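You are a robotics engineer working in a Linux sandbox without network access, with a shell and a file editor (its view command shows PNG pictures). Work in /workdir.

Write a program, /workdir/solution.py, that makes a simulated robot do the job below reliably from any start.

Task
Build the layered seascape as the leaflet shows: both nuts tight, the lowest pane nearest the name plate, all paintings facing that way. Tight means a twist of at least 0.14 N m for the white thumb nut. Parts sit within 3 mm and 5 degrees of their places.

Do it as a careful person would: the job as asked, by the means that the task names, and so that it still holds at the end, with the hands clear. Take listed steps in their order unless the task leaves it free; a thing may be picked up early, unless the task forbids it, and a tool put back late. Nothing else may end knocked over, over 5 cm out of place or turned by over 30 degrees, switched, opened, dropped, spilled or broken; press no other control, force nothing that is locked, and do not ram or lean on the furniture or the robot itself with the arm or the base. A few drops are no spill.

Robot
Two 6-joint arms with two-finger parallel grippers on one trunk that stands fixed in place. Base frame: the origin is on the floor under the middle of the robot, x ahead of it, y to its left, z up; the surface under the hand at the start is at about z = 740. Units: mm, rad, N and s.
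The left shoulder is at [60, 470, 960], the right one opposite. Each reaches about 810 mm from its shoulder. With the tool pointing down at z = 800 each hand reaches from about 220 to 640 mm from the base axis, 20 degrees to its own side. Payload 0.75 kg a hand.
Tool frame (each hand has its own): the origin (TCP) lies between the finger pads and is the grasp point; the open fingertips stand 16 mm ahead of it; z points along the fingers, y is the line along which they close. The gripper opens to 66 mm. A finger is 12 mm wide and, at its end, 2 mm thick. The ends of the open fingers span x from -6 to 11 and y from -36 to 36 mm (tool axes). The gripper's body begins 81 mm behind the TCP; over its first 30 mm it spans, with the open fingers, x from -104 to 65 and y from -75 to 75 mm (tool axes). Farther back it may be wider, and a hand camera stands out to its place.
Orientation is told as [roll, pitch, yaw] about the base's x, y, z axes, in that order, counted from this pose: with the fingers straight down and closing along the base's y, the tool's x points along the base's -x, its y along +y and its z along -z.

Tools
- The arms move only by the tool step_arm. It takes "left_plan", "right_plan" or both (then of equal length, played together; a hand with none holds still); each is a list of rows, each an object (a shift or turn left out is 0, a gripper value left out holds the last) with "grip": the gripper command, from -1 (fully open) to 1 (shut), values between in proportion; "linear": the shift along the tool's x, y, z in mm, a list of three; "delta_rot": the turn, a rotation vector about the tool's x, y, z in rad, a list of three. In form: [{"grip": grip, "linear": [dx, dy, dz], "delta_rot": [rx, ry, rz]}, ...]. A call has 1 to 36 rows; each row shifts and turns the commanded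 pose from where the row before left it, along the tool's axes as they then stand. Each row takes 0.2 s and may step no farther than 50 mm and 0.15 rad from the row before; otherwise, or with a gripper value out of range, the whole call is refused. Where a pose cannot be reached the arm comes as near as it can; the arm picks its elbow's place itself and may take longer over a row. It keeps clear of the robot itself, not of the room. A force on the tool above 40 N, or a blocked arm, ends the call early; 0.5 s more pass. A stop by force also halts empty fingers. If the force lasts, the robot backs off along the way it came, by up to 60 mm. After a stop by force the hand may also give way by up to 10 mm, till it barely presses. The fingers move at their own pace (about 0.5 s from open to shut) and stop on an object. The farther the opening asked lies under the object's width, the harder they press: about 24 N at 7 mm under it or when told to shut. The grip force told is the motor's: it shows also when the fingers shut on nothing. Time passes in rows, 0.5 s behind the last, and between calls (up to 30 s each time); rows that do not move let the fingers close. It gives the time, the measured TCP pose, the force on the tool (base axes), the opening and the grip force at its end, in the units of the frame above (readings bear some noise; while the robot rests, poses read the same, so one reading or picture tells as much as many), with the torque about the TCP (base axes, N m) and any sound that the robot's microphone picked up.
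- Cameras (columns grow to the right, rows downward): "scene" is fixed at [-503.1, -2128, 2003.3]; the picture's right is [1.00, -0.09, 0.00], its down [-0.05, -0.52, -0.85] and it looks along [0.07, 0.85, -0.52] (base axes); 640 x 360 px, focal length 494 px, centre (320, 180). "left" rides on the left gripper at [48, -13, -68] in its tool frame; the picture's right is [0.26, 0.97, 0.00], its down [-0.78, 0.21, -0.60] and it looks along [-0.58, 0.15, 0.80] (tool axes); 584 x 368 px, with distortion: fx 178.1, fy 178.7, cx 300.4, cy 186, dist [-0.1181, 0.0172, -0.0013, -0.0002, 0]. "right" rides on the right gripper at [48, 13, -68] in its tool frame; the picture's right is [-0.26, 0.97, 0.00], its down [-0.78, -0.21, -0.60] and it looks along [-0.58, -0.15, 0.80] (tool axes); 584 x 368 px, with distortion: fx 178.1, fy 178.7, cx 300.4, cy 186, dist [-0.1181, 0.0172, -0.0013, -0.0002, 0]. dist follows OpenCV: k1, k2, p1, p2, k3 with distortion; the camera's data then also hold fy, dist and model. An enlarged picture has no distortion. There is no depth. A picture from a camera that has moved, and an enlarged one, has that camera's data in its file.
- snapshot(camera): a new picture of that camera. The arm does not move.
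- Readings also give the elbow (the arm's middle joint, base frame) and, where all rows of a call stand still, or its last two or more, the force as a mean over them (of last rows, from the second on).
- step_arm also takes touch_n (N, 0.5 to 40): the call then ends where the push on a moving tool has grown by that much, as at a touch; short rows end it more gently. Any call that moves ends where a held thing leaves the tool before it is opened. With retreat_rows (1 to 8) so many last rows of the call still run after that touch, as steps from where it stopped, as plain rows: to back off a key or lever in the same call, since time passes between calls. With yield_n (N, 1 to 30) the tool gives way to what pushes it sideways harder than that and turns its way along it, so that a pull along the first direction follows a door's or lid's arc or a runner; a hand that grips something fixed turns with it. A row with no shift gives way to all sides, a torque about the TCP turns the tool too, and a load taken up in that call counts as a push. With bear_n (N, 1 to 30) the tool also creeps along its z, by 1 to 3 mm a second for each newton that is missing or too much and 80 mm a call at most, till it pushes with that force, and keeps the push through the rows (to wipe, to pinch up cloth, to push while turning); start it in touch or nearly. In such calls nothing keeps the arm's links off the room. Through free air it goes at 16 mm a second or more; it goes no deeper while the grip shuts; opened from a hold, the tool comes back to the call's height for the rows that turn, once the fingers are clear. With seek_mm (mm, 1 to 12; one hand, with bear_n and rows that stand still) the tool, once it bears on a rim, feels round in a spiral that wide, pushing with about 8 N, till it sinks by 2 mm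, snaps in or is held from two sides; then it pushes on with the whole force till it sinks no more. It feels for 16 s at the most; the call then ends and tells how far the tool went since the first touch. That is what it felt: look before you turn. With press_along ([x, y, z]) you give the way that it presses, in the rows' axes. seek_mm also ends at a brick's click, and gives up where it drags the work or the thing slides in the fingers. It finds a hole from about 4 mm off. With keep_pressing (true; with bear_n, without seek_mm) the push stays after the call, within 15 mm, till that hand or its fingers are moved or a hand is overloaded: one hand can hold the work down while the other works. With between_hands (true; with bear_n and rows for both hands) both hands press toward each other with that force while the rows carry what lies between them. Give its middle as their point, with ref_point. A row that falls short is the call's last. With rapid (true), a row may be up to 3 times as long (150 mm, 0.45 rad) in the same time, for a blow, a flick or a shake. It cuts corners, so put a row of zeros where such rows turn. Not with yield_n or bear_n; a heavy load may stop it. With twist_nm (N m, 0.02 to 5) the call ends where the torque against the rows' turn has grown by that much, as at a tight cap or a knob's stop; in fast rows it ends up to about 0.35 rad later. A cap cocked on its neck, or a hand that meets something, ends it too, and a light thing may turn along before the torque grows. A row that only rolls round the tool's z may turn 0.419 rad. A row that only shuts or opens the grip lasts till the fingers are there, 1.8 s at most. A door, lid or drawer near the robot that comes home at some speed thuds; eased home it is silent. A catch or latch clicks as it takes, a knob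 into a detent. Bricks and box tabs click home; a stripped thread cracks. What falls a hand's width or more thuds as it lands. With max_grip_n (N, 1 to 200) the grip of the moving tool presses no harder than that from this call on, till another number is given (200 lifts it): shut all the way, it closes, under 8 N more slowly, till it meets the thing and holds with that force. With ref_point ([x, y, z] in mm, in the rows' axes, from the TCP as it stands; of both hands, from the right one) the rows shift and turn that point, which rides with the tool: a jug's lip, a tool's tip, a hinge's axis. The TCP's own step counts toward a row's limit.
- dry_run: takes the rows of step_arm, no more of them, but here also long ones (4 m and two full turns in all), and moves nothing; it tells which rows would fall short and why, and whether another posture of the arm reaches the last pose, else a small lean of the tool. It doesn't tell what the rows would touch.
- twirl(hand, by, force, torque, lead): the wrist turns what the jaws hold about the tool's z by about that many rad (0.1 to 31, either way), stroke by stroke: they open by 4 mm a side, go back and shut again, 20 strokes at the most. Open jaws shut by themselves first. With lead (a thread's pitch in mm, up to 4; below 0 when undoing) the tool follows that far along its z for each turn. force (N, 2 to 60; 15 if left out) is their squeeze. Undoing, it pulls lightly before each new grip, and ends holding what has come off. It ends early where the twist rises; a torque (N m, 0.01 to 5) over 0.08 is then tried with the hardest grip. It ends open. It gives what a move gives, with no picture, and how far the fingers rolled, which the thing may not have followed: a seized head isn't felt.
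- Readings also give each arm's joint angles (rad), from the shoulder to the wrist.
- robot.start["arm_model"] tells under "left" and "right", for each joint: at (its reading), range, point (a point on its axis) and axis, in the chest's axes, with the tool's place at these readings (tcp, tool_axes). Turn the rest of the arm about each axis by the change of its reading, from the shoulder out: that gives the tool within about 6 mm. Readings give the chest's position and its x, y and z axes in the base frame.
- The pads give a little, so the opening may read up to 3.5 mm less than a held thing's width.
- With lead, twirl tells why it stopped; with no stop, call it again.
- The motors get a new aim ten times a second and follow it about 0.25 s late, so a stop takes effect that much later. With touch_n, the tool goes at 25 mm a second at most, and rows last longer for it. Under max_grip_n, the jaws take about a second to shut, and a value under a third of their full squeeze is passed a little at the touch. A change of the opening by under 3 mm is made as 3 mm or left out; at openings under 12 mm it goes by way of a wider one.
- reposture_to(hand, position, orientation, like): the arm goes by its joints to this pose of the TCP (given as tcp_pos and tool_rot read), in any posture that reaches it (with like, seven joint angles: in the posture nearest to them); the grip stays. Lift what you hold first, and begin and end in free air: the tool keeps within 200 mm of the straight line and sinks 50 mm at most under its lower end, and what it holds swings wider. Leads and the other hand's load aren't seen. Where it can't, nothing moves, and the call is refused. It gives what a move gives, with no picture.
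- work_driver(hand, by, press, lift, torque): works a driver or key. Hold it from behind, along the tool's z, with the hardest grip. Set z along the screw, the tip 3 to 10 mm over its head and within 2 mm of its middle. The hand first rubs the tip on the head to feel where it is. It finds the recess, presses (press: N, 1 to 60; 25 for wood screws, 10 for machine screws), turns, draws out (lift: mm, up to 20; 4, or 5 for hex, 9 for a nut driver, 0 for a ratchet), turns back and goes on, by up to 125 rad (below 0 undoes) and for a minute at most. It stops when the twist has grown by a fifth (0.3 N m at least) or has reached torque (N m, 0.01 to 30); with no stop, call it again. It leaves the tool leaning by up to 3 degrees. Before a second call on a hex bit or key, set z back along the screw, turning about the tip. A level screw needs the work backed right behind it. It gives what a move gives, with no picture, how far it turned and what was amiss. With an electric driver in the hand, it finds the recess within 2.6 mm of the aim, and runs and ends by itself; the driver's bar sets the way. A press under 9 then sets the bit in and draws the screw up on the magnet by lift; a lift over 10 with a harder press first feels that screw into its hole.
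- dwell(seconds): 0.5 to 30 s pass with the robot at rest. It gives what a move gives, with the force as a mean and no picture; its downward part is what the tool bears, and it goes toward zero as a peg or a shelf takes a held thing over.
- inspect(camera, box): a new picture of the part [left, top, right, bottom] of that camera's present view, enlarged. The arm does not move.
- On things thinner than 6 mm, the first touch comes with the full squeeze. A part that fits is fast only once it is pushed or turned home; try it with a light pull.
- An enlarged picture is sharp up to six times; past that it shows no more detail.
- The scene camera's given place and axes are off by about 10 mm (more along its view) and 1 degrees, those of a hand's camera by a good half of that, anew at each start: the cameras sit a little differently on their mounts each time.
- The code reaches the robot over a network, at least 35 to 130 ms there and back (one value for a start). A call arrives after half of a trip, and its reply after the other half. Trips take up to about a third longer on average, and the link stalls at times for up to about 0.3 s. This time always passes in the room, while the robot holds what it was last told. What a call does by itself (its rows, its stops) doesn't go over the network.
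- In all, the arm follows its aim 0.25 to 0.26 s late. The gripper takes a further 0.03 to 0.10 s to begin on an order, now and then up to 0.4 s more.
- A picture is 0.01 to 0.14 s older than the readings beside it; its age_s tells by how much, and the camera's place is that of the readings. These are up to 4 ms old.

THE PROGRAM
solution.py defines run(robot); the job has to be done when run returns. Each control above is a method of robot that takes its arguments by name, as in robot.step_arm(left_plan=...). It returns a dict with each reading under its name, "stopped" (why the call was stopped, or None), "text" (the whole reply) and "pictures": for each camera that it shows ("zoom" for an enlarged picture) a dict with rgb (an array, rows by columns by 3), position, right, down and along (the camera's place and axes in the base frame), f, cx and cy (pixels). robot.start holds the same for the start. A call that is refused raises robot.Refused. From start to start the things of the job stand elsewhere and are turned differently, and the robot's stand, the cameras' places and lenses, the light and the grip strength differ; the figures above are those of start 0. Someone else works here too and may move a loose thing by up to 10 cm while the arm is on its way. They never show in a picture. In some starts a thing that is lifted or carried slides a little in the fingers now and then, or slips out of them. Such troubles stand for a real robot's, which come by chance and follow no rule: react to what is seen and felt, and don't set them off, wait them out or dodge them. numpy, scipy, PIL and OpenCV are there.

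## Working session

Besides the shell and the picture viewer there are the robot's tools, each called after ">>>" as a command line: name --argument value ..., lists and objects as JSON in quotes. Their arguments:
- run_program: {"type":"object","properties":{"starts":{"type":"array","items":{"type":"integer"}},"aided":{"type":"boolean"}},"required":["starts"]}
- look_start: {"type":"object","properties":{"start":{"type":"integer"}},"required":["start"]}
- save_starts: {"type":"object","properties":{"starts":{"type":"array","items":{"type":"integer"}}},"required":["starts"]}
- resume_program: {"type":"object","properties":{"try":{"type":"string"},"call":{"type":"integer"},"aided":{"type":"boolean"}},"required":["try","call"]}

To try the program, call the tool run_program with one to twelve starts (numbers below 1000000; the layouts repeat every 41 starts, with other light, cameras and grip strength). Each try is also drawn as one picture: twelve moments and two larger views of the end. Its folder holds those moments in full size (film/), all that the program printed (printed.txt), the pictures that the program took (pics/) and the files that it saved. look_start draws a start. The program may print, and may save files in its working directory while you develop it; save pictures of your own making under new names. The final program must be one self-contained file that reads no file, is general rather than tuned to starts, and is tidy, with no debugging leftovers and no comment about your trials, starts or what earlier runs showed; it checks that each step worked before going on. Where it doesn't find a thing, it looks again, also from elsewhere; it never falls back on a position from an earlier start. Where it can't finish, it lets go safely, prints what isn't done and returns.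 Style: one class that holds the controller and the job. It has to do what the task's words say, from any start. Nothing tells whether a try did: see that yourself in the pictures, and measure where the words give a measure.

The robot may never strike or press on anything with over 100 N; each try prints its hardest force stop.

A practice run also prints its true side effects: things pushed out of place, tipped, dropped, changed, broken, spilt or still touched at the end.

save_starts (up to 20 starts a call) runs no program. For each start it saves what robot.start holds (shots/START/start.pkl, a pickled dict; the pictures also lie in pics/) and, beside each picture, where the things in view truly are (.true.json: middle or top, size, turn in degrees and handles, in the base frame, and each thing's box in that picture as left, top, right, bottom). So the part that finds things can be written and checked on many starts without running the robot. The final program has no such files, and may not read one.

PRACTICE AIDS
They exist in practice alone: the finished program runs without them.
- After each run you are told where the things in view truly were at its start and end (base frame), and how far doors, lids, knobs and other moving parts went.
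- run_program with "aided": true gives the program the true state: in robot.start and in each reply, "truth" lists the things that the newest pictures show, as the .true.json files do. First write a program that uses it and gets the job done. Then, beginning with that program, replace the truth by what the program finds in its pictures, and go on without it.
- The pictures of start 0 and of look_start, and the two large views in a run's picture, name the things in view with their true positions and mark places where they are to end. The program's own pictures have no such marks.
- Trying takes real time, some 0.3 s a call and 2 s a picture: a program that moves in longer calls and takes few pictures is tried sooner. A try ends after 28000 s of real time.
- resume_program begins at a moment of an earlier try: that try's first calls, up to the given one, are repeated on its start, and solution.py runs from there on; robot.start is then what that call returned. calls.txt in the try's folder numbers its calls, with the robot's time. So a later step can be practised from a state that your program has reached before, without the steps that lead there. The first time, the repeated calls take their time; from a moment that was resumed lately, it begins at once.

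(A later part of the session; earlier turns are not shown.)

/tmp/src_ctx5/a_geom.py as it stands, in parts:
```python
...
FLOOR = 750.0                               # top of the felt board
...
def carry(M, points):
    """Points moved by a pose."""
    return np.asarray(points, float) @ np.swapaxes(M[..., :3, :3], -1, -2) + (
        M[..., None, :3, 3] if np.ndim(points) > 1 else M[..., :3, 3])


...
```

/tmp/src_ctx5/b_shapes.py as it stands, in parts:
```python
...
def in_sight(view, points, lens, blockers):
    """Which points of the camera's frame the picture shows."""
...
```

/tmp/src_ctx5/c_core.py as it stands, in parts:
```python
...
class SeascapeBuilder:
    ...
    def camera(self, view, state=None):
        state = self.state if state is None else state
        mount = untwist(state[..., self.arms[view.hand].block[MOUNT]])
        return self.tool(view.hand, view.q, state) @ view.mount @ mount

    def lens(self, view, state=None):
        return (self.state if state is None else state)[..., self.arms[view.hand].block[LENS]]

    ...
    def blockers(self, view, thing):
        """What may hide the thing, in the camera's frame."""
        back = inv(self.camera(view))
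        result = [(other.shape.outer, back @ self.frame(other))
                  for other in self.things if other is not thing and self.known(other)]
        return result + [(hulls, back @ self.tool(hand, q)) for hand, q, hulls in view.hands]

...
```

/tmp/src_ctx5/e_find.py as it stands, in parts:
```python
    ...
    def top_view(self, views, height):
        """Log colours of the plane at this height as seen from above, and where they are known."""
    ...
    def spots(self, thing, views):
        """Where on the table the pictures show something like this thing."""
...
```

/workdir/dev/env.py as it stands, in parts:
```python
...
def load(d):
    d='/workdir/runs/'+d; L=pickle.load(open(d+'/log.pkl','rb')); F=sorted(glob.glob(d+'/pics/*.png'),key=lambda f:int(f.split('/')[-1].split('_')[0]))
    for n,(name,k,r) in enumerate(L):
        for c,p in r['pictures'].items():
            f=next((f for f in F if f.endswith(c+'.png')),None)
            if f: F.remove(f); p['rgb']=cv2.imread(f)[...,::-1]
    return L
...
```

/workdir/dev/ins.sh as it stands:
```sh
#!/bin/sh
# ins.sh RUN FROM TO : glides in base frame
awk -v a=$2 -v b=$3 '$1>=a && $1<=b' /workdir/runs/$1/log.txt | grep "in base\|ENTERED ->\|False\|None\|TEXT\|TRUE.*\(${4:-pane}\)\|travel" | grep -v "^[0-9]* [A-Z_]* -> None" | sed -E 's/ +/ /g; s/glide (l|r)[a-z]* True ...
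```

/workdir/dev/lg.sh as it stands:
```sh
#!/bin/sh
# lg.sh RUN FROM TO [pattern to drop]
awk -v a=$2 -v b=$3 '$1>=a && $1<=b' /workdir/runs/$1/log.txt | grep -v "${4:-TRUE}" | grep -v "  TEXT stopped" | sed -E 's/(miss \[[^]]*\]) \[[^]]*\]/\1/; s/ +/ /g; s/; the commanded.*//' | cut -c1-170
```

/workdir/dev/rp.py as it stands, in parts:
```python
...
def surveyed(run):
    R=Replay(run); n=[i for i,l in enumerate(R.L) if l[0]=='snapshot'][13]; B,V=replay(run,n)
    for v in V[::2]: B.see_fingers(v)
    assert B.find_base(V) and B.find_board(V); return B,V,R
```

```bash
cd /workdir; python3 - <<'E'
import pickle,re
for s in (43,46,49):
    L=pickle.load(open(f'runs/022_start{s}/log.pkl','rb'))
    for n,(name,k,r) in enumerate(L):
        for l in r['text'].split('\n'):
            if 'out of reach' in l:
                h=l.split()[0]; print(s,n,r[h+'_tcp_pos'],r[h+'_tool_rot'],r[h+'_joint angles'],re.sub(r'.*arm can: ','',l)[:230]); 
    print([k for k in r if not k.startswith(('left','right'))])
E
dev/lg.sh 022_start43 111 199 "TRUE.*\(rail\|board\|leaflet\|bar\|pane\|shirt\|glass\)\|STAGE\|->\|TEXT\|see board" | cut -c1-140 | head -60
```

```text
43 128 [277.5, 145.9, 814.0] [0.019, 0.571, -2.431] [1.243, 0.515, 0.0, 1.831, -0.609, 1.096, -0.827] row 14 (row 14: the arm would meet the robot's body; short by 12.0 mm and 0.0 rad)
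43 130 [276.9, 145.7, 812.4] [0.019, 0.571, -2.429] [1.244, 0.517, 0.0, 1.833, -0.609, 1.094, -0.822] row 2 (row 2: the arm would meet the robot's body; short by 15.0 mm and 0.0 rad)
43 131 [276.8, 146.0, 812.2] [0.019, 0.571, -2.431] [1.244, 0.518, 0.0, 1.833, -0.609, 1.094, -0.822] row 2 (row 2: the arm would meet the robot's body; short by 6.0 mm and 0.0 rad)
43 132 [276.9, 145.2, 811.3] [0.023, 0.574, -2.429] [1.246, 0.522, 0.0, 1.833, -0.614, 1.091, -0.817] row 7 (row 7: the arm would meet the robot's body; short by 7.0 mm and 0.0 rad)
43 141 [278.7, 143.9, 812.1] [0.038, 0.574, -2.433] [1.246, 0.517, 0.0, 1.838, -0.628, 1.079, -0.813] row 5 (row 5: the arm would meet the robot's body; short by 3.0 mm and 0.0 rad)
43 150 [278.3, 143.9, 810.9] [0.051, 0.569, -2.422] [1.248, 0.515, 0.0, 1.845, -0.632, 1.066, -0.799] row 6 (row 6: the arm would meet the robot's body; short by 8.0 mm and 0.0 rad)
43 159 [277.9, 144.2, 810.8] [0.064, 0.564, -2.408] [1.246, 0.51, 0.0, 1.855, -0.634, 1.054, -0.784] row 6 (row 6: the arm would meet the robot's body; short by 8.0 mm and 0.0 rad)
43 168 [277.6, 144.0, 808.4] [0.073, 0.548, -2.4] [1.243, 0.506, 0.0, 1.864, -0.63, 1.033, -0.778] row 6 (row 6: the arm would meet the robot's body; short by 8.0 mm and 0.0 rad)
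43 177 [276.8, 142.9, 809.6] [0.096, 0.532, -2.393] [1.243, 0.494, 0.0, 1.878, -0.634, 1.011, -0.768] row 6 (row 6: the arm would meet the robot's body; short by 8.0 mm and 0.017 rad)
43 186 [275.6, 142.6, 807.8] [0.105, 0.526, -2.386] [1.244, 0.492, 0.0, 1.887, -0.635, 0.997, -0.754] row 6 (row 6: the arm would meet the robot's body; short by 8.0 mm and 0.017 rad)
43 195 [275.4, 146.7, 808.0] [0.101, 0.529, -2.386] [1.243, 0.485, 0.0, 1.899, -0.637, 0.997, -0.752] row 6 (row 6: the arm would meet the robot's body; short by 8.0 mm and 0.017 rad)
['stopped', 'text', 'taken', 'truth', 'pictures']
46 468 [371.9, -11.7, 1026.6] [-0.101, 0.276, -2.628] [0.986, 0.508, 0.0, 0.983, -0.035, 1.36, -2.683] row 4 (row 4: the arm would meet the other arm; short by 4.0 mm and 0.0 rad)
46 472 [317.6, -98.1, 1229.9] [-0.1, 0.291, -2.629] [0.983, 0.454, 0.0, 0.309, -0.047, 2.073, -2.716] row 10 (row 10: the arm is stretched; short by 18.0 mm and 0.0 rad)
46 476 [314.7, -95.6, 1226.9] [-0.07, 0.284, -2.571] [0.997, 0.476, 0.0, 0.278, -0.061, 2.098, -2.765] row 1 (row 1: the arm is stretched; short by 5.0 mm and 0.052 rad)
['stopped', 'text', 'taken', 'truth', 'pictures']
49 156 [338.9, 112.5, 821.0] [0.058, 0.703, -3.068] [1.173, 0.473, 0.0, 1.957, -1.103, 0.73, -1.052] row 23 (row 23: the arm would meet the robot's body; short by 28.0 mm and 0.0 rad)
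49 159 [339.1, 115.9, 806.3] [0.052, 0.698, -3.073] [1.168, 0.503, 0.0, 1.967, -1.14, 0.707, -1.007] row 1 (row 1: the arm would meet the robot's body; short by 7.0 mm and 0.017 rad)
['stopped', 'text', '2.89 times; it has an f, cx and cy of its own', 'truth', 'pictures']
111 glide left True miss [ 1.33 -0.92 1.77] F [-0.4, -0.6, -8.0] op 49.8 
112 SEATED rail
112 see base True 0.79/338/1.4 0.80/339/1.0 0.80/339/0.7 moved (0.2,0.3,0.2|-0.0,-0.0,0.0) pose (472.6,43.5,749.8|0.0,0.0,0.2)
112 see rail True 0.82/274/1.3 0.82/273/0.6 0.82/273/0.2 moved (0.3,0.3,0.1|-0.2,-0.0,-0.1) pose (0.2,65.9,22.1|-0.2,-0.0,-0.1)
112 MARK rails t 195.0
112 PLAN nut ('left', 3, 21.8, 36.7, '(0.0,0.0,20.0|0.0,0.0,0.0)')
112 MAKE_WAY nut
112 PLAN nut ('left', 0, 5.8, 28.7, '(0.0,0.0,28.5|0.0,0.0,0.0)')
112 PLAN nut ('left', 0, 5.8, 28.7, '(0.0,0.0,28.5|0.0,0.0,0.0)')
112 PLAN nut ('left', 0, 5.8, 28.7, '(0.0,0.0,28.5|0.0,0.0,0.0)')
112 PLAN nut ('left', 0, 5.8, 28.7, '(0.0,0.0,28.5|0.0,0.0,0.0)')
112 PLAN nut ('left', 0, 3.8, 36.7, '(0.0,0.0,28.5|0.0,0.0,15.0)')
112 PLAN nut ('left', 0, 5.8, 28.7, '(0.0,0.0,28.5|0.0,0.0,0.0)')
112 PLAN nut ('left', 0, 5.8, 28.7, '(0.0,0.0,28.5|0.0,0.0,0.0)')
112 PLAN nut ('left', 118, 9.3, 28.7, '(0.0,0.0,28.5|0.0,0.0,0.0)')
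112 PICK nut
112 TAKE_HOLD nut
113 travel left True [462.45 320.98 813.48] miss [ 2.04 -1.61 0.59]
114 see nut True 0.79/30/0.5 0.79/30/0.4 0.79/30/0.2 moved (-0.6,-0.2,-0.3|-0.0,0.1,0.0) pose (462.1,320.9,750.0|0.0,-0.0,0.1)
115 glide left True miss [-0.14 0.06 -0.74] F [0.4, -1.1, 4.6] op 28.8 
116 glide left True miss [-0.09 -0.08 0.2 ] F [1.0, -0.3, 5.7] op 28.8 
117 glide left True miss [-0.05 0.06 0.52] F [2.0, -0.8, 4.4] op 28.8 
119 glide left True miss [-0.89 0.63 0.92] F [0.7, -0.3, -8.2] op 19.2 in base (-10.3,277.9,35.8|-0.0,0.0,-0.2)
119 SET_DOWN left
121 travel left True [491.62 184. 800.41] miss [-0.49 -0.08 -0.12]
122 TRUE white thumb nut [497.0, 184.0, 782.0] yaw 5.0 z [773.0, 791.0] tilt=0
122 see nut True 0.48/20/0.7 0.62/20/1.1 0.65/20/0.6 moved (1.3,-0.1,-1.6|-0.0,0.2,-0.0) pose (-1.4,-0.1,30.3|0.0,-179.8,-0.0)
123 glide left True miss [-0.49 0.52 -1.48] F [-12.8, 8.4, 3.4] op 19.2 in base (19.1,140.8,7.4|-0.3,0.0,179.8)
124 glide left True miss [ 0.79 -0.66 0.7 ] F [-5.0, 3.3, 3.8] op 19.2 in base (20.5,139.6,0.0|-0.8,0.3,179.9)
124 RELEASE left nut
126 glide left True miss [1.32 0.06 0.49] F [0.0, 0.0, -7.2] op 36.2 
127 TRUE white thumb nut [499.0, 183.0, 759.0] yaw 5.0 z [750.0, 768.0] tilt=0
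127 see nut True 0.84/29/1.1 0.85/29/0.9 0.85/29/0.4 moved (-2.0,-0.6,-0.2|-0.0,0.1,-0.0) pose (492.8,184.3,749.8|0.2,-0.1,-179.8)
127 PLAN nut ('left', 1, 0.1, 36.7, '(0.0,0.0,20.0|-0.0,-0.0,-90.0)')
127 PLAN nut False
127 MAKE_WAY nut
127 PLAN nut ('left', 0, -0.0, 36.7, '(-4.2,0.0,19.5|-12.6,0.0,179.6)')
127 PLAN nut ('left', 39, 1.2, 36.7, '(-7.3,0.0,17.0|-49.6,0.0,173.0)')
127 PICK nut
127 TAKE_HOLD nut
128 travel left True [273.18 156.34 802.03] miss [ 0.84 1.55 11.73]
129 see nut True 0.67/28/0.5 0.67/28/0.4 0.67/28/0.2 moved (0.4,0.7,-0.1|0.1,-0.1,0.0) pose (278.3,161.7,750.0|0.0,-0.0,45.0)
130 glide left True miss [ 0.48 0.68 24.31] F [0.7, -1.2, 4.4] op 36.2 
131 glide left True miss [ 0.39 1. 36.11] F [0.2, -2.2, 3.3] op 36.2 
132 glide left True miss [ 0.54 0.27 44.2 ] F [-3.7, 10.3, 5.1] op 36.2 
134 glide left True miss [ 2.37 -4.38 50.32] F [0.7, 0.4, -7.9] op 36.2 
134 LOCATE nut
135 travel left True [217.33 120.05 930.88] miss [ 2.23 -4.44 44.65]
136 MATCH nut
136 see nut True 0.86/15/0.0 moved (0.1,0.1,-0.0|0.0,-0.0,-0.0) pose (278.3,161.9,750.0|0.0,-0.0,45.0)
136 PLAN nut False
136 MAKE_WAY nut
136 PLAN nut ('left', 0, -0.0, 36.7, '(-4.2,0.0,19.5|-12.6,0.0,179.6)')
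136 PLAN nut ('left', 39, 1.2, 36.7, '(-7.3,0.0,17.0|-49.6,0.0,173.0)')
136 PICK nut
136 TAKE_HOLD nut
137 travel left True [273.08 156.68 802.02] miss [ 1.03 0.93 40.4 ]
138 see nut True 0.71/23/0.1 0.71/23/0.1 0.71/23/0.1 moved (0.1,-0.0,-0.0|-0.0,-0.0,-0.0) pose (278.4,161.9,750.0|0.0,-0.0,45.0)
139 glide left True miss [ 0.9 3.03 37.97] F [0.5, -1.7, 4.2] op 37.0 
140 glide left True miss [ 2.11 -0.42 36.2 ] F [-1.0, 1.2, 5.5] op 37.0 
```

```bash
cd /workdir; python3 - <<'E'
import json,numpy as np
j=json.load(open('shots/38/pics/000_scene.json'))
for z in (833,):
  for u,v in ((293,53),(337,42),(480,166),(405,196)):
    d=np.array(j['right'])*(u-j['cx'])/j['f']+np.array(j['down'])*(v-j['cy'])/j['f']+j['along']; p=np.array(j['position']); print((p+d*(z-p[2])/d[2]).round())
E
F="TRUE.*\(rail\|board\|leaflet\|bar\|pane\|shirt\|glass\|base\)\|STAGE\|->\|TEXT\|see board\|see base"; dev/lg.sh 022_start44 132 146 "$F" | sed -E 's/ F \[[^]]*\]//' | cut -c1-150; echo; dev/lg.sh 022_start79 112 126 "$F" | sed -E 's/ F \[[^]]*\]//'| cut -c1-150
```

```text
[-224.  663.  833.]
[ 94. 692. 833.]
[ 174. -591.  833.]
[-212. -608.  833.]
132 glide left True miss [-0.23 1.58 -0.2 ] op 37.7 
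134 glide left True miss [9.94 2.94 4.99] op 21.1 
136 glide left True miss [0.51 0.34 0.8 ] op 38.1 
137 MATCH base
137 SEATED light bar
137 see light bar True 0.96/131/2.7 0.98/131/1.1 0.98/132/0.3 moved (0.6,-0.0,0.4|0.0,0.0,-0.0) pose (-0.4,0.4,13.8|-0.0,0.2,180.0)
137 PLAN base ('left', 0, 0.0, 38.0, '(0.0,0.0,40.0|0.0,0.0,0.0)')
137 MARK near t 239.7
137 MOUNT nut
137 PLAN nut ('right', 0, 0.2, 36.7, '(0.0,0.0,20.0|0.0,0.0,0.0)')
137 PICK nut
137 TAKE_HOLD nut
138 travel left True [ 300. 330. 1000.] miss [-1.75 -0.84 -0.88]
139 travel right True [ 296.52 -144.58 804.45] miss [-0.59 0.27 -0.99]
140 see nut True 0.82/36/0.8 0.82/36/0.5 0.82/36/0.2 moved (-0.8,-0.6,0.2|-0.1,0.1,0.0) pose (296.8,-144.5,749.5|0.2,-0.0,-179.3)
141 glide right True miss [ 0.26 0.34 -0.84] op 37.0 
142 glide right True miss [0.59 0.07 0.17] op 37.0 
143 glide right True miss [ 1.45 -1.16 -0.49] op 37.0 
145 glide right True miss [ 0.76 -0.1 -0.07] op 18.9 in base (-114.4,-183.0,34.2|-0.6,-0.3,179.5)
145 INSERT right
146 travel right True [411.39 -32.12 844.1 ] miss [1.44 0.32 0.45]

112 glide left True miss [ 0.58 -1.06 0.66] op 36.6 
113 glide left True miss [0.33 0.6 0.2 ] op 36.6 
115 glide left True miss [ 0.47 0.01 -0.26] op 18.9 in base (-89.0,401.1,34.6|2.6,-126.4,-125.9)
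115 SET_DOWN left
117 travel left True [ 334.97 -164.15 786.82] miss [-1.76 0.17 0.22]
118 TRUE white thumb nut [337.0, -171.0, 783.0] yaw 165.0 z [774.0, 792.0] tilt=0
118 see nut True 0.53/36/1.6 0.68/38/2.1 0.79/37/1.4 moved (-0.8,-0.4,0.8|-0.7,-0.0,-0.0) pose (-4.5,0.8,16.5|-99.4,99.3,-43.4)
119 glide left True miss [-1.68 -0.63 0.4 ] op 18.9 in base (-141.6,-140.2,9.5|-0.3,-0.3,-0.2)
120 glide left True miss [ 0.13 -2.23 4.83] op 18.9 in base (-139.8,-141.8,4.5|-0.5,-0.2,-0.0)
120 RELEASE left nut
122 glide left True miss [-0.58 -0.16 2.39] op 37.0 
123 TRUE white thumb nut [323.0, -139.0, 759.0] yaw -157.0 z [750.0, 768.0] tilt=0
123 TRUE white thumb nut [339.0, -173.0, 759.0] yaw 165.0 z [750.0, 768.0] tilt=0
123 see nut True 0.81/30/1.3 0.81/30/1.0 0.81/29/0.4 moved (0.0,-2.4,0.8|-0.1,-0.0,-0.0) pose (335.2,-174.5,749.6|0.0,-0.1,0.3)
123 PLAN nut ('right', 0, 0.0, 36.7, '(0.0,0.0,20.0|0.0,0.0,180.0)')
123 PLAN nut False
123 MAKE_WAY nut
123 PLAN nut ('left', 0, 1.4, 36.7, '(-0.0,-9.1,13.5|43.7,43.7,-82.1)')
123 PLAN nut ('left', 92, 5.3, 36.7, '(-0.0,-8.7,14.8|37.5,37.5,-84.2)')
123 PICK nut
123 TAKE_HOLD nut
124 travel left True [380.85 382.53 794.02] miss [-2.06 0.25 -0.68]
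125 see nut False 0.09/39/0.7 0.16/39/1.4 0.31/37/2.0 moved (-0.0,-0.0,0.0|-0.0,0.0,0.0) pose (381.6,367.7,750.3|-90.0,-2.3,2.3)
125 LOCATE nut
126 travel left True [349.17 390.28 936.18] miss [0.71 1.06 2.13]
```

```bash
cd /workdir; F="TRUE.*\(rail\|board\|leaflet\|bar\|pane\|shirt\|glass\|base\)\|STAGE\|->\|TEXT\|see board\|see base"; dev/lg.sh 022_start44 146 166 "$F" | sed -E 's/ F \[[^]]*\]//' | cut -c1-150 | head -30; echo; grep -v "TRUE\|travel" runs/022_start60/log.txt | awk '$1>40' | cut -c1-140 | tail -12; cat > /tmp/t8.py <<'E'
exec(open('/workdir/dev/rp.py').read())
B,V,R=surveyed('022_start60')
logs,known=B.top_view(V,FLOOR+12); print(B.spots(B.nuts[0],V))
im=(np.exp(logs)-10).clip(0,255)*known[...,None]; im=cv2.resize(im.astype(np.uint8),None,fx=2.2,fy=2.2)[::-1,::-1]; cv2.imwrite('/tmp/top.png',im[...,::-1])
for v in V:
    p=carry(inv(B.camera(v)),np.array([[641,-267,762.]])); print(v.n,in_sight(v,p,B.lens(v),B.blockers(v,None))[0],in_sight(v,p,B.lens(v),[])[0],end='; ')
E
OMP_NUM_THREADS=1 python3 /tmp/t8.py
```

```text
146 travel right True [411.39 -32.12 844.1 ] miss [1.44 0.32 0.45]
147 TRUE white thumb nut [408.0, -39.0, 835.0] yaw -117.0 z [826.0, 844.0] tilt=1
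147 see nut True 0.44/39/0.7 0.45/38/0.8 0.80/39/2.1 moved (0.2,-1.3,1.1|0.1,-0.0,-0.1) pose (-1.5,-1.2,18.1|0.2,-179.9,0.2)
148 glide right True miss [ 0.77 0.96 -0.87] op 18.9 in base (0.8,-70.7,65.1|0.1,-0.2,-157.3)
149 TRUE white thumb nut [410.0, -36.0, 824.0] yaw -117.0 z [815.0, 833.0] tilt=1
149 see nut True 0.84/39/0.9 0.84/38/0.6 0.84/38/0.3 moved (-0.1,0.1,-0.1|-0.1,0.1,0.0) pose (-1.5,-1.1,18.5|0.2,-179.8,0.0)
150 glide right True miss [0.52 1.85 0.38] op 18.9 in base (0.6,-69.7,59.4|0.2,0.4,-156.8)
151 glide right True miss [0.53 0.21 0.01] op 17.8 in base (0.6,-71.4,55.0|0.4,-0.1,-157.3)
152 glide right True miss [1.58 0.31 1.66] op 17.4 in base (1.7,-71.2,53.5|0.5,0.4,-157.2)
152 ENTERED right
153 TRUE white thumb nut [409.0, -37.0, 813.0] yaw -126.0 z [804.0, 822.0] tilt=0
153 see nut True 0.12/35/0.4 0.81/34/1.2 0.82/34/0.4 moved (2.1,-0.1,0.7|-0.1,0.3,-0.0) pose (-3.6,-1.1,17.9|0.2,-179.4,-0.1)
154 STOPPED step_arm stopped in row 7 (right hand): the held thing left the tool
154 RECOVER right nut
154 RELEASE right nut
156 glide right True miss [-1.37 -0.8 -4.54] op 37.0 
156 LOCATE nut
158 travel right True [388.8 -48.17 942.6 ] miss [ 0.88 -1.67 1.59]
159 TRUE white thumb nut [413.0, -24.0, 813.0] yaw -163.0 z [804.0, 822.0] tilt=0
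159 MATCH nut
160 travel right True [ 460.96 -118.47 920.03] miss [ 0.13 -2.31 -0.92]
161 MATCH nut
162 travel right True [ 300. -330. 1000.] miss [ 3.68 -1.5 -2.83]
163 travel left True [408.34 74.53 908.71] miss [-0.77 -1.23 -2.26]
164 MATCH nut
165 travel left True [444.33 42.9 927.18] miss [ 0.52 0.53 -2.94]
166 MATCH nut
166 SEARCH nut
166 Traceback (most recent call last):

  File "solution.py", line 1611, in find_all
    self.search(thing, views)
    ~~~~~~~~~~~^^^^^^^^^^^^^^
  File "solution.py", line 1706, in g
    r.say(name.upper(),*[getattr(x,'name',x) for x in a if isinstance(x,str) or hasattr(x,'name')]); out=f(s,*a,**k)
                                                                                                         ~^^^^^^^^^^
  File "solution.py", line 1171, in search
    views = self.survey()
  File "solution.py", line 1695, in survey
    if s.surveys>MAXSURVEY: raise KeyboardInterrupt('dev survey limit')
                            ^^^^^^^^^^^^^^^^^^^^^^^^^^^^^^^^^^^^^^^^^^^
KeyboardInterrupt: dev survey limit
[(np.float64(417.5), np.float64(357.5), np.float64(0.0)), (np.float64(317.5), np.float64(-77.5), np.float64(0.7853981633974483)), (np.float64(315.0), np.float64(-15.0), np.float64(0.7853981633974483)), (np.float64(315.0), np.float64(-35.0), np.float64(0.7853981633974483))]
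6 False True; 8 False False; 10 True True; 12 True True; 14 False True; 16 True True; 18 False True; 21 False True; 23 False True; 25 True True; 27 True True; 29 True True; 31 True True; 33 False True; 
```

View /tmp/top.png

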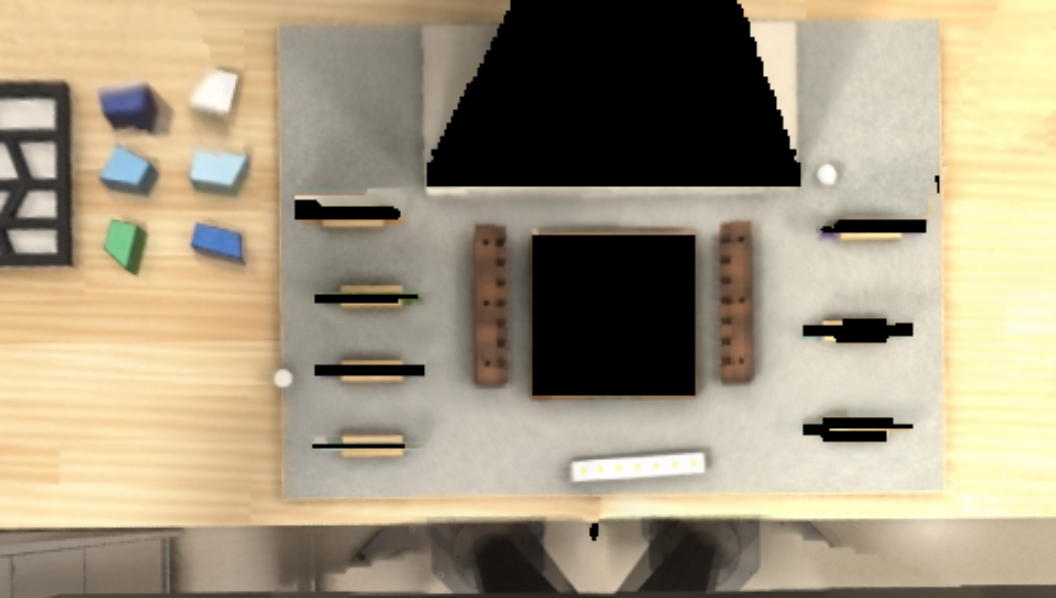

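```bash
cd /workdir; grep -H "left the tool\|RECOVER [lr]\|SEATED -> False" runs/02[012]*/log.txt | sed -E 's/runs.//; s/.log.txt//' | cut -c1-130; F="TRUE.*\(rail\|board\|leaflet\|bar\|nut\|shirt\|glass\|base\)\|STAGE\|->\|TEXT\|see board\|see base"; dev/lg.sh 022_start45 408 420 "$F" | sed -E 's/ F \[[^]]*\]//' | cut -c1-150 | head -24
```

```text
020_start42:56 STOPPED step_arm stopped in row 7 (left hand): the held thing left the tool; the commanded pose is now the measured
020_start42:56   TEXT stopped in row 7 (left hand): the held thing left the tool; the commanded pose is now the measured one
020_start47:55 STOPPED step_arm stopped in row 5 (left hand): the held thing left the tool; the commanded pose is now the measured
020_start47:55   TEXT stopped in row 5 (left hand): the held thing left the tool; the commanded pose is now the measured one
020_start49:182 STOPPED step_arm stopped in row 7 (left hand): the held thing left the tool; the commanded pose is now the measure
020_start49:182   TEXT stopped in row 7 (left hand): the held thing left the tool; the commanded pose is now the measured one
020_start50:185 STOPPED step_arm stopped in row 7 (left hand): the held thing left the tool; the commanded pose is now the measure
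020_start50:185   TEXT stopped in row 7 (left hand): the held thing left the tool; the commanded pose is now the measured one
020_start52:219 STOPPED step_arm stopped in row 15 (left hand): the held thing left the tool; the commanded pose is now the measur
020_start52:219   TEXT stopped in row 15 (left hand): the held thing left the tool; the commanded pose is now the measured one
021_start42:201 STOPPED step_arm stopped in row 6 (left hand): the held thing left the tool; the commanded pose is now the measure
021_start42:201   TEXT stopped in row 6 (left hand): the held thing left the tool; the commanded pose is now the measured one
021_start44:181 STOPPED step_arm stopped in row 14 (right hand): the held thing left the tool; the commanded pose is now the measu
021_start44:181   TEXT stopped in row 14 (right hand): the held thing left the tool; the commanded pose is now the measured one
021_start45:198 STOPPED step_arm stopped in row 1 (left hand): the held thing left the tool; the commanded pose is now the measure
021_start45:198   TEXT stopped in row 1 (left hand): the held thing left the tool; the commanded pose is now the measured one
021_start45:206 STOPPED step_arm stopped in row 6 (left hand): the held thing left the tool; the commanded pose is now the measure
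021_start45:206   TEXT stopped in row 6 (left hand): the held thing left the tool; the commanded pose is now the measured one
021_start45:214 STOPPED step_arm stopped in row 5 (left hand): the held thing left the tool; the commanded pose is now the measure
021_start45:214   TEXT stopped in row 5 (left hand): the held thing left the tool; the commanded pose is now the measured one
021_start45:270 STOPPED step_arm stopped in row 6 (right hand): the held thing left the tool; the commanded pose is now the measur
021_start45:270   TEXT stopped in row 6 (right hand): the held thing left the tool; the commanded pose is now the measured one
021_start49:262 STOPPED step_arm stopped in row 15 (right hand): the held thing left the tool; the commanded pose is now the measu
021_start49:262   TEXT stopped in row 15 (right hand): the held thing left the tool; the commanded pose is now the measured one
021_start50:260 STOPPED step_arm stopped in row 16 (left hand): the held thing left the tool; the commanded pose is now the measur
021_start50:260   TEXT stopped in row 16 (left hand): the held thing left the tool; the commanded pose is now the measured one
021_start50:278 STOPPED step_arm stopped in row 5 (left hand): the held thing left the tool; the commanded pose is now the measure
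021_start50:278   TEXT stopped in row 5 (left hand): the held thing left the tool; the commanded pose is now the measured one
021_start55:203 STOPPED step_arm stopped in row 16 (left hand): the held thing left the tool; the commanded pose is now the measur
021_start55:203   TEXT stopped in row 16 (left hand): the held thing left the tool; the commanded pose is now the measured one
021_start59:146 STOPPED step_arm stopped in row 8 (left hand): the held thing left the tool; the commanded pose is now the measure
021_start59:146   TEXT stopped in row 8 (left hand): the held thing left the tool; the commanded pose is now the measured one
021_start78:76 STOPPED step_arm stopped in row 5 (right hand): the held thing left the tool; the commanded pose is now the measure
021_start78:76   TEXT stopped in row 5 (right hand): the held thing left the tool; the commanded pose is now the measured one
021_start78:76 RECOVER rail
021_start78:140 STOPPED step_arm stopped in row 28 (right hand): the held thing left the tool; the commanded pose is now the measu
021_start78:140   TEXT stopped in row 28 (right hand): the held thing left the tool; the commanded pose is now the measured one
022_start44:154 STOPPED step_arm stopped in row 7 (right hand): the held thing left the tool; the commanded pose is now the measur
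022_start44:154   TEXT stopped in row 7 (right hand): the held thing left the tool; the commanded pose is now the measured one
022_start44:154 RECOVER right nut
022_start45:265 SEATED -> False
022_start45:286 SEATED -> False
022_start45:347 SEATED -> False
022_start45:415 STOPPED step_arm stopped in row 5 (right hand): the held thing left the tool; the commanded pose is now the measur
022_start45:415   TEXT stopped in row 5 (right hand): the held thing left the tool; the commanded pose is now the measured one
022_start45:415 RECOVER right hill pane
022_start49:74 STOPPED step_arm stopped in row 5 (left hand): the held thing left the tool; the commanded pose is now the measured
022_start49:74   TEXT stopped in row 5 (left hand): the held thing left the tool; the commanded pose is now the measured one
022_start49:74 RECOVER left light bar
022_start49:89 STOPPED step_arm stopped in row 5 (left hand): the held thing left the tool; the commanded pose is now the measured
022_start49:89   TEXT stopped in row 5 (left hand): the held thing left the tool; the commanded pose is now the measured one
022_start49:89 RECOVER left light bar
022_start49:252 RECOVER left nut
022_start65:505 SEATED -> False
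022_start65:566 SEATED -> False
408 TRUE lighthouse pane [443.0, 23.0, 830.0] yaw -94.0 z [781.0, 879.0] tilt=0
408 SEATED lighthouse pane
408 see lighthouse pane True 0.69/94/0.8 0.70/94/0.5 0.70/93/0.3 moved (-0.1,0.1,-0.0|0.2,-0.0,0.1) pose (22.1,0.1,31.0|0.1,-0.1,-89.9)
408 MARK lighthouse t 654.9
408 MOUNT hill pane
408 PLAN hill pane ('right', 0, 1.7, 21.0, '(7.3,0.0,103.0|0.0,32.0,0.0)')
408 PICK hill pane
408 TAKE_HOLD hill pane
409 travel right True [ 622.17 -273.78 887.99] miss [1.7 1.97 0.88]
410 see hill pane True 0.45/80/0.8 0.45/80/0.7 0.43/80/0.7 moved (-0.7,0.1,-0.1|-0.4,-0.0,-0.1) pose (25.1,-294.3,-0.0|-0.3,0.3,-90.1)
411 glide right True miss [4.66 1.44 4.61] op 21.2 
412 glide right True miss [3.14 0.53 4.19] op 21.2 
413 glide right True miss [2.63 0.46 2.41] op 21.2 
415 STOPPED step_arm stopped in row 5 (right hand): the held thing left the tool
415 RECOVER right hill pane
415 RELEASE right hill pane
417 glide right True miss [-1.05 0.22 -6.52] op 21.1 
417 LOCATE hill pane
419 travel right True [ 544.96 -305.41 1011.98] miss [-2.25 -0.27 -0.96]
420 TRUE hill pane [564.0, -269.0, 764.0] yaw -91.0 z [762.0, 767.0] tilt=90
420 MATCH hill pane
```

```bash
cd /workdir; python3 - <<'E'
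import pickle,re,numpy as np
for run,n,h in (('022_start45',415,'right'),('022_start49',74,'left'),('022_start49',89,'left'),('021_start78',76,'right'),('020_start42',56,'left'),('020_start47',55,'left')):
    L=pickle.load(open(f'runs/{run}/log.pkl','rb'))
    for m in (n-1,n):
        name,k,r=L[m]; print(run,m,r['t'],r[h+'_tcp_pos'],r[h+'_opening'],r[h+'_grasp_force'],[round(float(np.linalg.norm(x.get('linear',[0]))),1) for x in k[h+'_plan']],[l for l in r['text'].split('\n') if 'sound' in l or 'thud' in l or 'hear' in l])
    if run=='022_start45':
        for m in range(n-1,n+3): print([ (t['centre'],t.get('tilt')) for t in L[m][2].get('truth') or [] if 'hill' in t['name']])
E
F="TRUE.*\(rail\|board\|leaflet\|bar\|nut\|shirt\|glass\|base\)\|STAGE\|->\|TEXT\|see board\|see base\|travel"; dev/lg.sh 022_start45 255 265 "$F" | sed -E 's/ F \[[^]]*\]//' | cut -c1-150; dev/lg.sh 022_start65 497 505 "$F" | sed -E 's/ F \[[^]]*\]//' | cut -c1-150
```

```text
022_start45 414 664.8 [625.7, -278.1, 859.8] 4.3 32.7 [0.0] []
022_start45 415 667.1 [626.6, -277.5, 895.3] 0.0 23.9 [16.1, 16.1, 17.4, 17.5, 0.0] []
[([622.0, -271.0, 805.0], 1)]
[([564.0, -269.0, 764.0], 90)]
[([564.0, -269.0, 764.0], 90)]
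[([564.0, -269.0, 764.0], 90)]
022_start49 73 136.9 [366.0, 39.5, 773.4] 21.1 29.3 [0.0] []
022_start49 74 139.2 [366.5, 37.6, 808.5] 0.0 23.0 [13.8, 13.8, 17.6, 17.6, 0.0] []
022_start49 88 165.3 [366.3, 44.7, 805.0] 21.1 29.2 [15.9, 15.9, 17.6, 17.6, 0.0] []
022_start49 89 167.6 [303.7, 78.4, 795.0] 0.0 22.9 [7.6, 24.3, 25.3, 26.4, 0.0] []
021_start78 75 134.7 [528.0, -104.0, 775.0] 32.9 33.0 [0.0] []
021_start78 76 137.0 [528.8, -102.9, 811.2] 0.0 26.0 [11.4, 11.4, 17.3, 17.3, 0.0] []
020_start42 55 105.1 [383.0, 35.0, 801.2] 21.1 21.7 [9.3, 9.2, 17.6, 17.6, 0.0] []
020_start42 56 107.7 [383.6, 34.5, 889.7] 0.0 17.3 [6.5, 23.5, 23.2, 23.4, 23.3, 24.4, 2.6, 2.6, 2.7, 2.7, 2.7, 2.8, 2.8, 2.8, 2.8, 2.9, 2.9, 2.9, 2.9, 3.0, 3.0, 3.0, 3.0, 3.1, 3.1, 3.1, 3.1, 3.1, 3.2, 3.2, 3.2, 3.2, 3.2, 3.2, 3.2, 3.3] []
020_start47 54 102.5 [331.1, 122.2, 770.9] 21.0 27.0 [0.0] []
020_start47 55 104.6 [330.9, 123.0, 805.3] 0.0 21.1 [9.6, 9.6, 17.4, 17.5, 0.0] []
255 glide right True miss [-0.6 0.32 0.01] op 4.1 in base (-66.7,2.8,63.3|4.0,4.0,-89.6)
256 TRUE sand pane [365.0, 26.0, 837.0] yaw -94.0 z [807.0, 866.0] tilt=5
256 see sand pane True 0.54/66/1.2 0.57/67/0.7 0.58/66/1.1 moved (0.4,-0.0,0.4|0.0,0.1,0.0) pose (-7.2,-0.1,43.2|0.0,164.2,0.0)
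257 glide right True miss [-0.37 -0.6 -0.36] op 4.1 in base (-66.6,1.7,55.8|3.5,3.9,-89.9)
258 glide right True miss [-0.01 0.03 0.7 ] op 4.1 in base (-66.2,2.4,48.4|3.6,4.0,-89.9)
259 glide right True miss [-0. 1.09 -0.35] op 4.1 in base (-66.1,-0.7,47.4|4.1,4.1,-90.0)
260 glide right True miss [-0.46 -0.36 2.43] op 4.1 in base (-66.3,-1.2,43.5|1.4,1.0,-90.0)
261 glide right True miss [-0.12 -1.35 0.56] op 4.1 in base (-66.1,-1.2,32.6|0.1,0.2,-90.1)
261 ENTERED right
262 TRUE sand pane [366.0, 24.0, 806.0] yaw -94.0 z [781.0, 832.0] tilt=0
262 see sand pane True 0.75/62/1.4 0.75/63/1.0 0.75/63/0.6 moved (0.1,-0.0,0.3|-0.0,-0.0,0.0) pose (-7.2,-0.1,42.9|0.1,164.2,0.0)
262 RELEASE right sand pane base
264 glide right True miss [-0.96 -0.42 0.5 ] op 21.1 
265 TRUE sand pane [365.0, 24.0, 806.0] yaw -94.0 z [781.0, 831.0] tilt=0
265 SEATED sand pane
265 see sand pane True 0.72/86/0.9 0.74/85/0.6 0.80/81/1.9 moved (-0.3,-6.7,-1.4|-6.8,-0.6,0.1) pose (-72.6,0.3,29.6|-5.8,4.9,-89.7)
265 PLAN sand pane ('left', 0, 3.1, 21.0, '(-4.2,0.0,45.5|-12.6,0.0,179.6)')
265 PICK sand pane
265 TAKE_HOLD sand pane
497 glide right True miss [-0.27 -0.11 -0.22] op 4.3 in base (-22.2,2.5,56.0|4.0,3.9,-90.2)
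498 glide right True miss [-0.24 -0.79 1.44] op 4.3 in base (-21.7,1.8,49.2|4.4,3.5,-90.0)
499 glide right True miss [-0.9 1.42 -1.57] op 4.3 in base (-22.6,-0.3,46.2|4.2,3.9,-89.4)
500 glide right True miss [-0.27 0.66 -0.24] op 4.3 in base (-22.1,-0.3,40.8|1.0,0.9,-89.8)
501 glide right True miss [-0.1 -0.46 0.01] op 4.3 in base (-22.0,-0.3,32.0|0.2,0.0,-90.0)
501 ENTERED right
502 TRUE wave pane [407.0, 14.0, 818.0] yaw -82.0 z [781.0, 855.0] tilt=0
502 see wave pane True 0.86/86/1.7 0.87/87/1.4 0.85/84/0.9 moved (0.2,-0.0,-0.0|0.0,-0.2,0.0) pose (-14.8,-0.2,67.1|0.1,163.6,0.1)
502 RELEASE right wave pane base
504 glide right True miss [-0.19 0.48 -0.77] op 21.3 
505 SEATED wave pane
505 see wave pane True 0.69/99/0.7 0.71/99/0.6 0.78/103/3.3 moved (1.0,-11.7,8.0|-5.7,2.7,-0.1) pose (-33.7,-1.0,39.0|-2.3,6.6,-90.0)
505 PLAN wave pane ('left', 0, 9.9, 13.0, '(-5.4,0.0,68.8|-25.1,0.0,178.2)')
505 PICK wave pane
505 TAKE_HOLD wave pane
```

```bash
cd /workdir; dev/ins.sh 022_start46 407 445 "boat" | cut -c1-120 | head -48; grep "see boat" runs/022_start46/log.txt | awk '$1>=400 && $1<=443' | sed -E 's/ +/ /g' | cut -c1-150
```

```text
407 miss [-0.1 0.87 -2.22] (36.6,270.5,33.4|0.3,0.3,-89.4)
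408 travel left True [438.39 28. 902.8 ] miss [ 3.62 -1.4 1.88]
409 TRUE boat pane [442.0, 17.0, 867.0] yaw -89.0 z [819.0, 915.0] tilt=5
410 miss [ 2.67 -0.95 4.28] (3.1,-3.6,67.5|-3.8,-4.2,-89.9)
411 TRUE boat pane [441.0, 17.0, 861.0] yaw -89.0 z [813.0, 910.0] tilt=5
412 miss [1.44 0.3 2.27] (1.6,-2.6,58.6|-4.1,-4.2,-89.5)
413 miss [2.44 0.71 7.53] (3.0,-2.8,55.4|-4.1,-4.8,-89.8)
414 TRUE boat pane [440.0, 17.0, 849.0] yaw -90.0 z [798.0, 901.0] tilt=9
414 ENTERED -> False
415 miss [-0.35 0.51 -4.12] (1.7,-5.2,60.9|-6.9,-6.3,-90.4)
416 travel left True [438.18 26.65 903.14] miss [1.25 0.48 0.03]
417 TRUE boat pane [439.0, 18.0, 866.0] yaw -89.0 z [817.0, 914.0] tilt=5
418 miss [ 0.75 -0.54 -3.44] (0.6,-3.0,59.8|-4.0,-3.9,-90.0)
419 TRUE boat pane [439.0, 17.0, 853.0] yaw -89.0 z [804.0, 901.0] tilt=6
420 miss [ 2.07 -1.17 1.86] (2.5,-4.2,58.2|-3.9,-4.5,-90.0)
421 miss [ 2.15 -0.23 7.43] (2.7,-3.3,55.2|-3.9,-4.5,-89.8)
422 TRUE boat pane [440.0, 15.0, 848.0] yaw -89.0 z [795.0, 901.0] tilt=11
422 ENTERED -> False
423 miss [-0.69 -0.02 -2.05] (1.2,-5.1,62.5|-5.5,-5.3,-90.0)
424 travel left True [436.73 26. 902.16] miss [-0.13 0.52 0.05]
425 TRUE boat pane [436.0, 16.0, 865.0] yaw -89.0 z [813.0, 917.0] tilt=9
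426 miss [ 1.08 -0.84 2.53] (0.2,-4.0,65.8|-4.0,-4.4,-89.8)
427 TRUE boat pane [438.0, 15.0, 858.0] yaw -89.0 z [806.0, 910.0] tilt=9
428 miss [1.32 0.68 2.85] (0.3,-2.6,59.2|-4.2,-4.4,-89.8)
429 miss [2.12 3.07 5.26] (1.1,0.1,53.0|-4.0,-4.2,-89.7)
430 TRUE boat pane [439.0, 18.0, 846.0] yaw -89.0 z [791.0, 901.0] tilt=12
430 ENTERED -> False
431 miss [-1.31 0.75 -4.53] (-0.7,-6.8,61.2|-9.4,-9.1,-89.5)
432 travel left True [439.01 23.29 904.26] miss [-1.31 0.23 0.07]
433 TRUE boat pane [437.0, 17.0, 866.0] yaw -89.0 z [817.0, 914.0] tilt=5
434 miss [-1.76 0.57 -2.32] (-1.1,-2.1,60.9|-3.8,-3.5,-89.9)
435 TRUE boat pane [437.0, 17.0, 854.0] yaw -89.0 z [806.0, 902.0] tilt=5
436 miss [ 0.04 -0.19 3.41] (1.3,-3.5,59.7|-3.8,-4.2,-90.3)
437 miss [ 2.25 3.57 -0.17] (3.4,0.3,47.6|-3.8,-4.0,-89.7)
438 miss [ 0.67 1.64 -2.57] (1.4,3.4,45.1|-3.9,-3.5,-89.5)
439 miss [4.04 3.29 6.96] (5.8,3.1,48.0|-0.7,-1.5,-89.6)
440 TRUE boat pane [443.0, 14.0, 842.0] yaw -89.0 z [783.0, 901.0] tilt=17
440 ENTERED -> False
441 miss [-1.22 -1.51 -3.16] (4.3,-8.4,62.1|-8.6,-9.4,-89.7)
442 travel left True [438.11 21.95 900.27] miss [-11.31 6.68 -12.31]
443 TRUE boat pane [429.0, 19.0, 849.0] yaw -93.0 z [790.0, 907.0] tilt=18
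443 see boat pane False 0.11/64/0.7 0.19/66/1.4 0.28/64/1.6 moved (-0.0,-0.0,0.0|0.0,-0.0,-0.0) pose (10.3,-0.0,77.5|179
444 miss [ -9.4 10.57 -12. ] (-11.7,12.5,51.1|-3.5,-0.8,-90.4)
445 TRUE boat pane [431.0, 23.0, 840.0] yaw -93.0 z [782.0, 897.0] tilt=17
445 see boat pane False 0.12/64/0.2 0.15/64/0.8 0.25/62/1.9 moved (0.0,0.0,0.0|-0.0,-0.0,0.0) pose (10.3,-0.0,77.5|179.1
402 see boat pane True 0.56/88/0.7 0.56/88/0.6 0.63/68/1.2 moved (-0.4,0.2,-0.1|-0.3,-0.0,0.1) pose (-129.8,275.4,-0.0|-0.3,0.3,-89.9)
409 see boat pane True 0.69/70/1.0 0.69/70/0.6 0.72/71/0.8 moved (-1.0,-0.0,-0.5|-0.0,0.3,-0.0) pose (-19.3,0.0,79.6|178.1,0.0,25.8)
411 see boat pane True 0.68/70/0.7 0.68/70/0.6 0.69/70/0.7 moved (0.0,0.0,-0.1|-0.0,0.0,-0.0) pose (-19.3,-0.0,79.7|178.1,0.0,25.9)
414 see boat pane True 0.57/70/2.1 0.66/69/2.2 0.73/69/1.2 moved (3.4,-0.6,0.7|-0.5,-3.1,-0.6) pose (-15.8,0.6,80.0|178.2,0.8,21.0)
417 see boat pane True 0.69/69/1.5 0.68/70/1.2 0.69/71/0.7 moved (-0.4,0.3,0.4|0.1,0.2,0.0) pose (-16.0,0.3,79.5|178.2,0.7,21.3)
419 see boat pane True 0.70/69/1.4 0.70/69/1.2 0.71/69/0.6 moved (-0.1,0.2,0.1|0.0,-0.0,0.1) pose (-16.1,0.1,79.4|178.3,0.6,21.3)
422 see boat pane True 0.64/69/1.7 0.70/68/1.6 0.73/68/1.0 moved (2.6,-0.3,0.6|-0.2,-1.9,-0.0) pose (-13.4,0.5,79.3|178.4,0.6,18.2)
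425 see boat pane True 0.64/68/1.1 0.67/69/1.1 0.71/69/0.7 moved (0.7,0.1,0.1|0.1,-0.6,-0.0) pose (-12.7,0.4,79.4|178.6,0.7,17.3)
427 see boat pane True 0.65/69/0.9 0.69/69/1.3 0.71/69/0.6 moved (2.8,0.2,-0.7|0.1,-2.3,0.0) pose (-10.1,0.2,80.6|179.0,0.6,13.7)
430 see boat pane True 0.56/69/1.2 0.71/69/2.4 0.76/67/1.0 moved (8.6,-0.1,-0.4|-0.1,-7.0,0.0) pose (-1.7,0.4,82.3|179.4,0.5,2.7)
433 see boat pane True 0.71/68/1.4 0.74/68/1.0 0.74/68/0.5 moved (0.5,0.1,0.0|0.1,-0.3,0.0) pose (-1.2,0.3,82.3|179.6,0.5,2.2)
435 see boat pane True 0.76/68/1.2 0.78/68/0.9 0.78/68/0.5 moved (0.2,0.1,0.1|0.1,-0.1,0.0) pose (-0.9,0.2,82.2|179.7,0.4,2.0)
440 see boat pane True 0.28/68/1.1 0.37/66/1.3 0.62/63/1.7 moved (11.1,0.3,5.0|0.1,-10.6,-0.3) pose (10.3,-0.0,77.5|179.1,0.9,-14.6)
443 see boat pane False 0.11/64/0.7 0.19/66/1.4 0.28/64/1.6 moved (-0.0,-0.0,0.0|0.0,-0.0,-0.0) pose (10.3,-0.0,77.5|179.1,0.9,-14.6)
```

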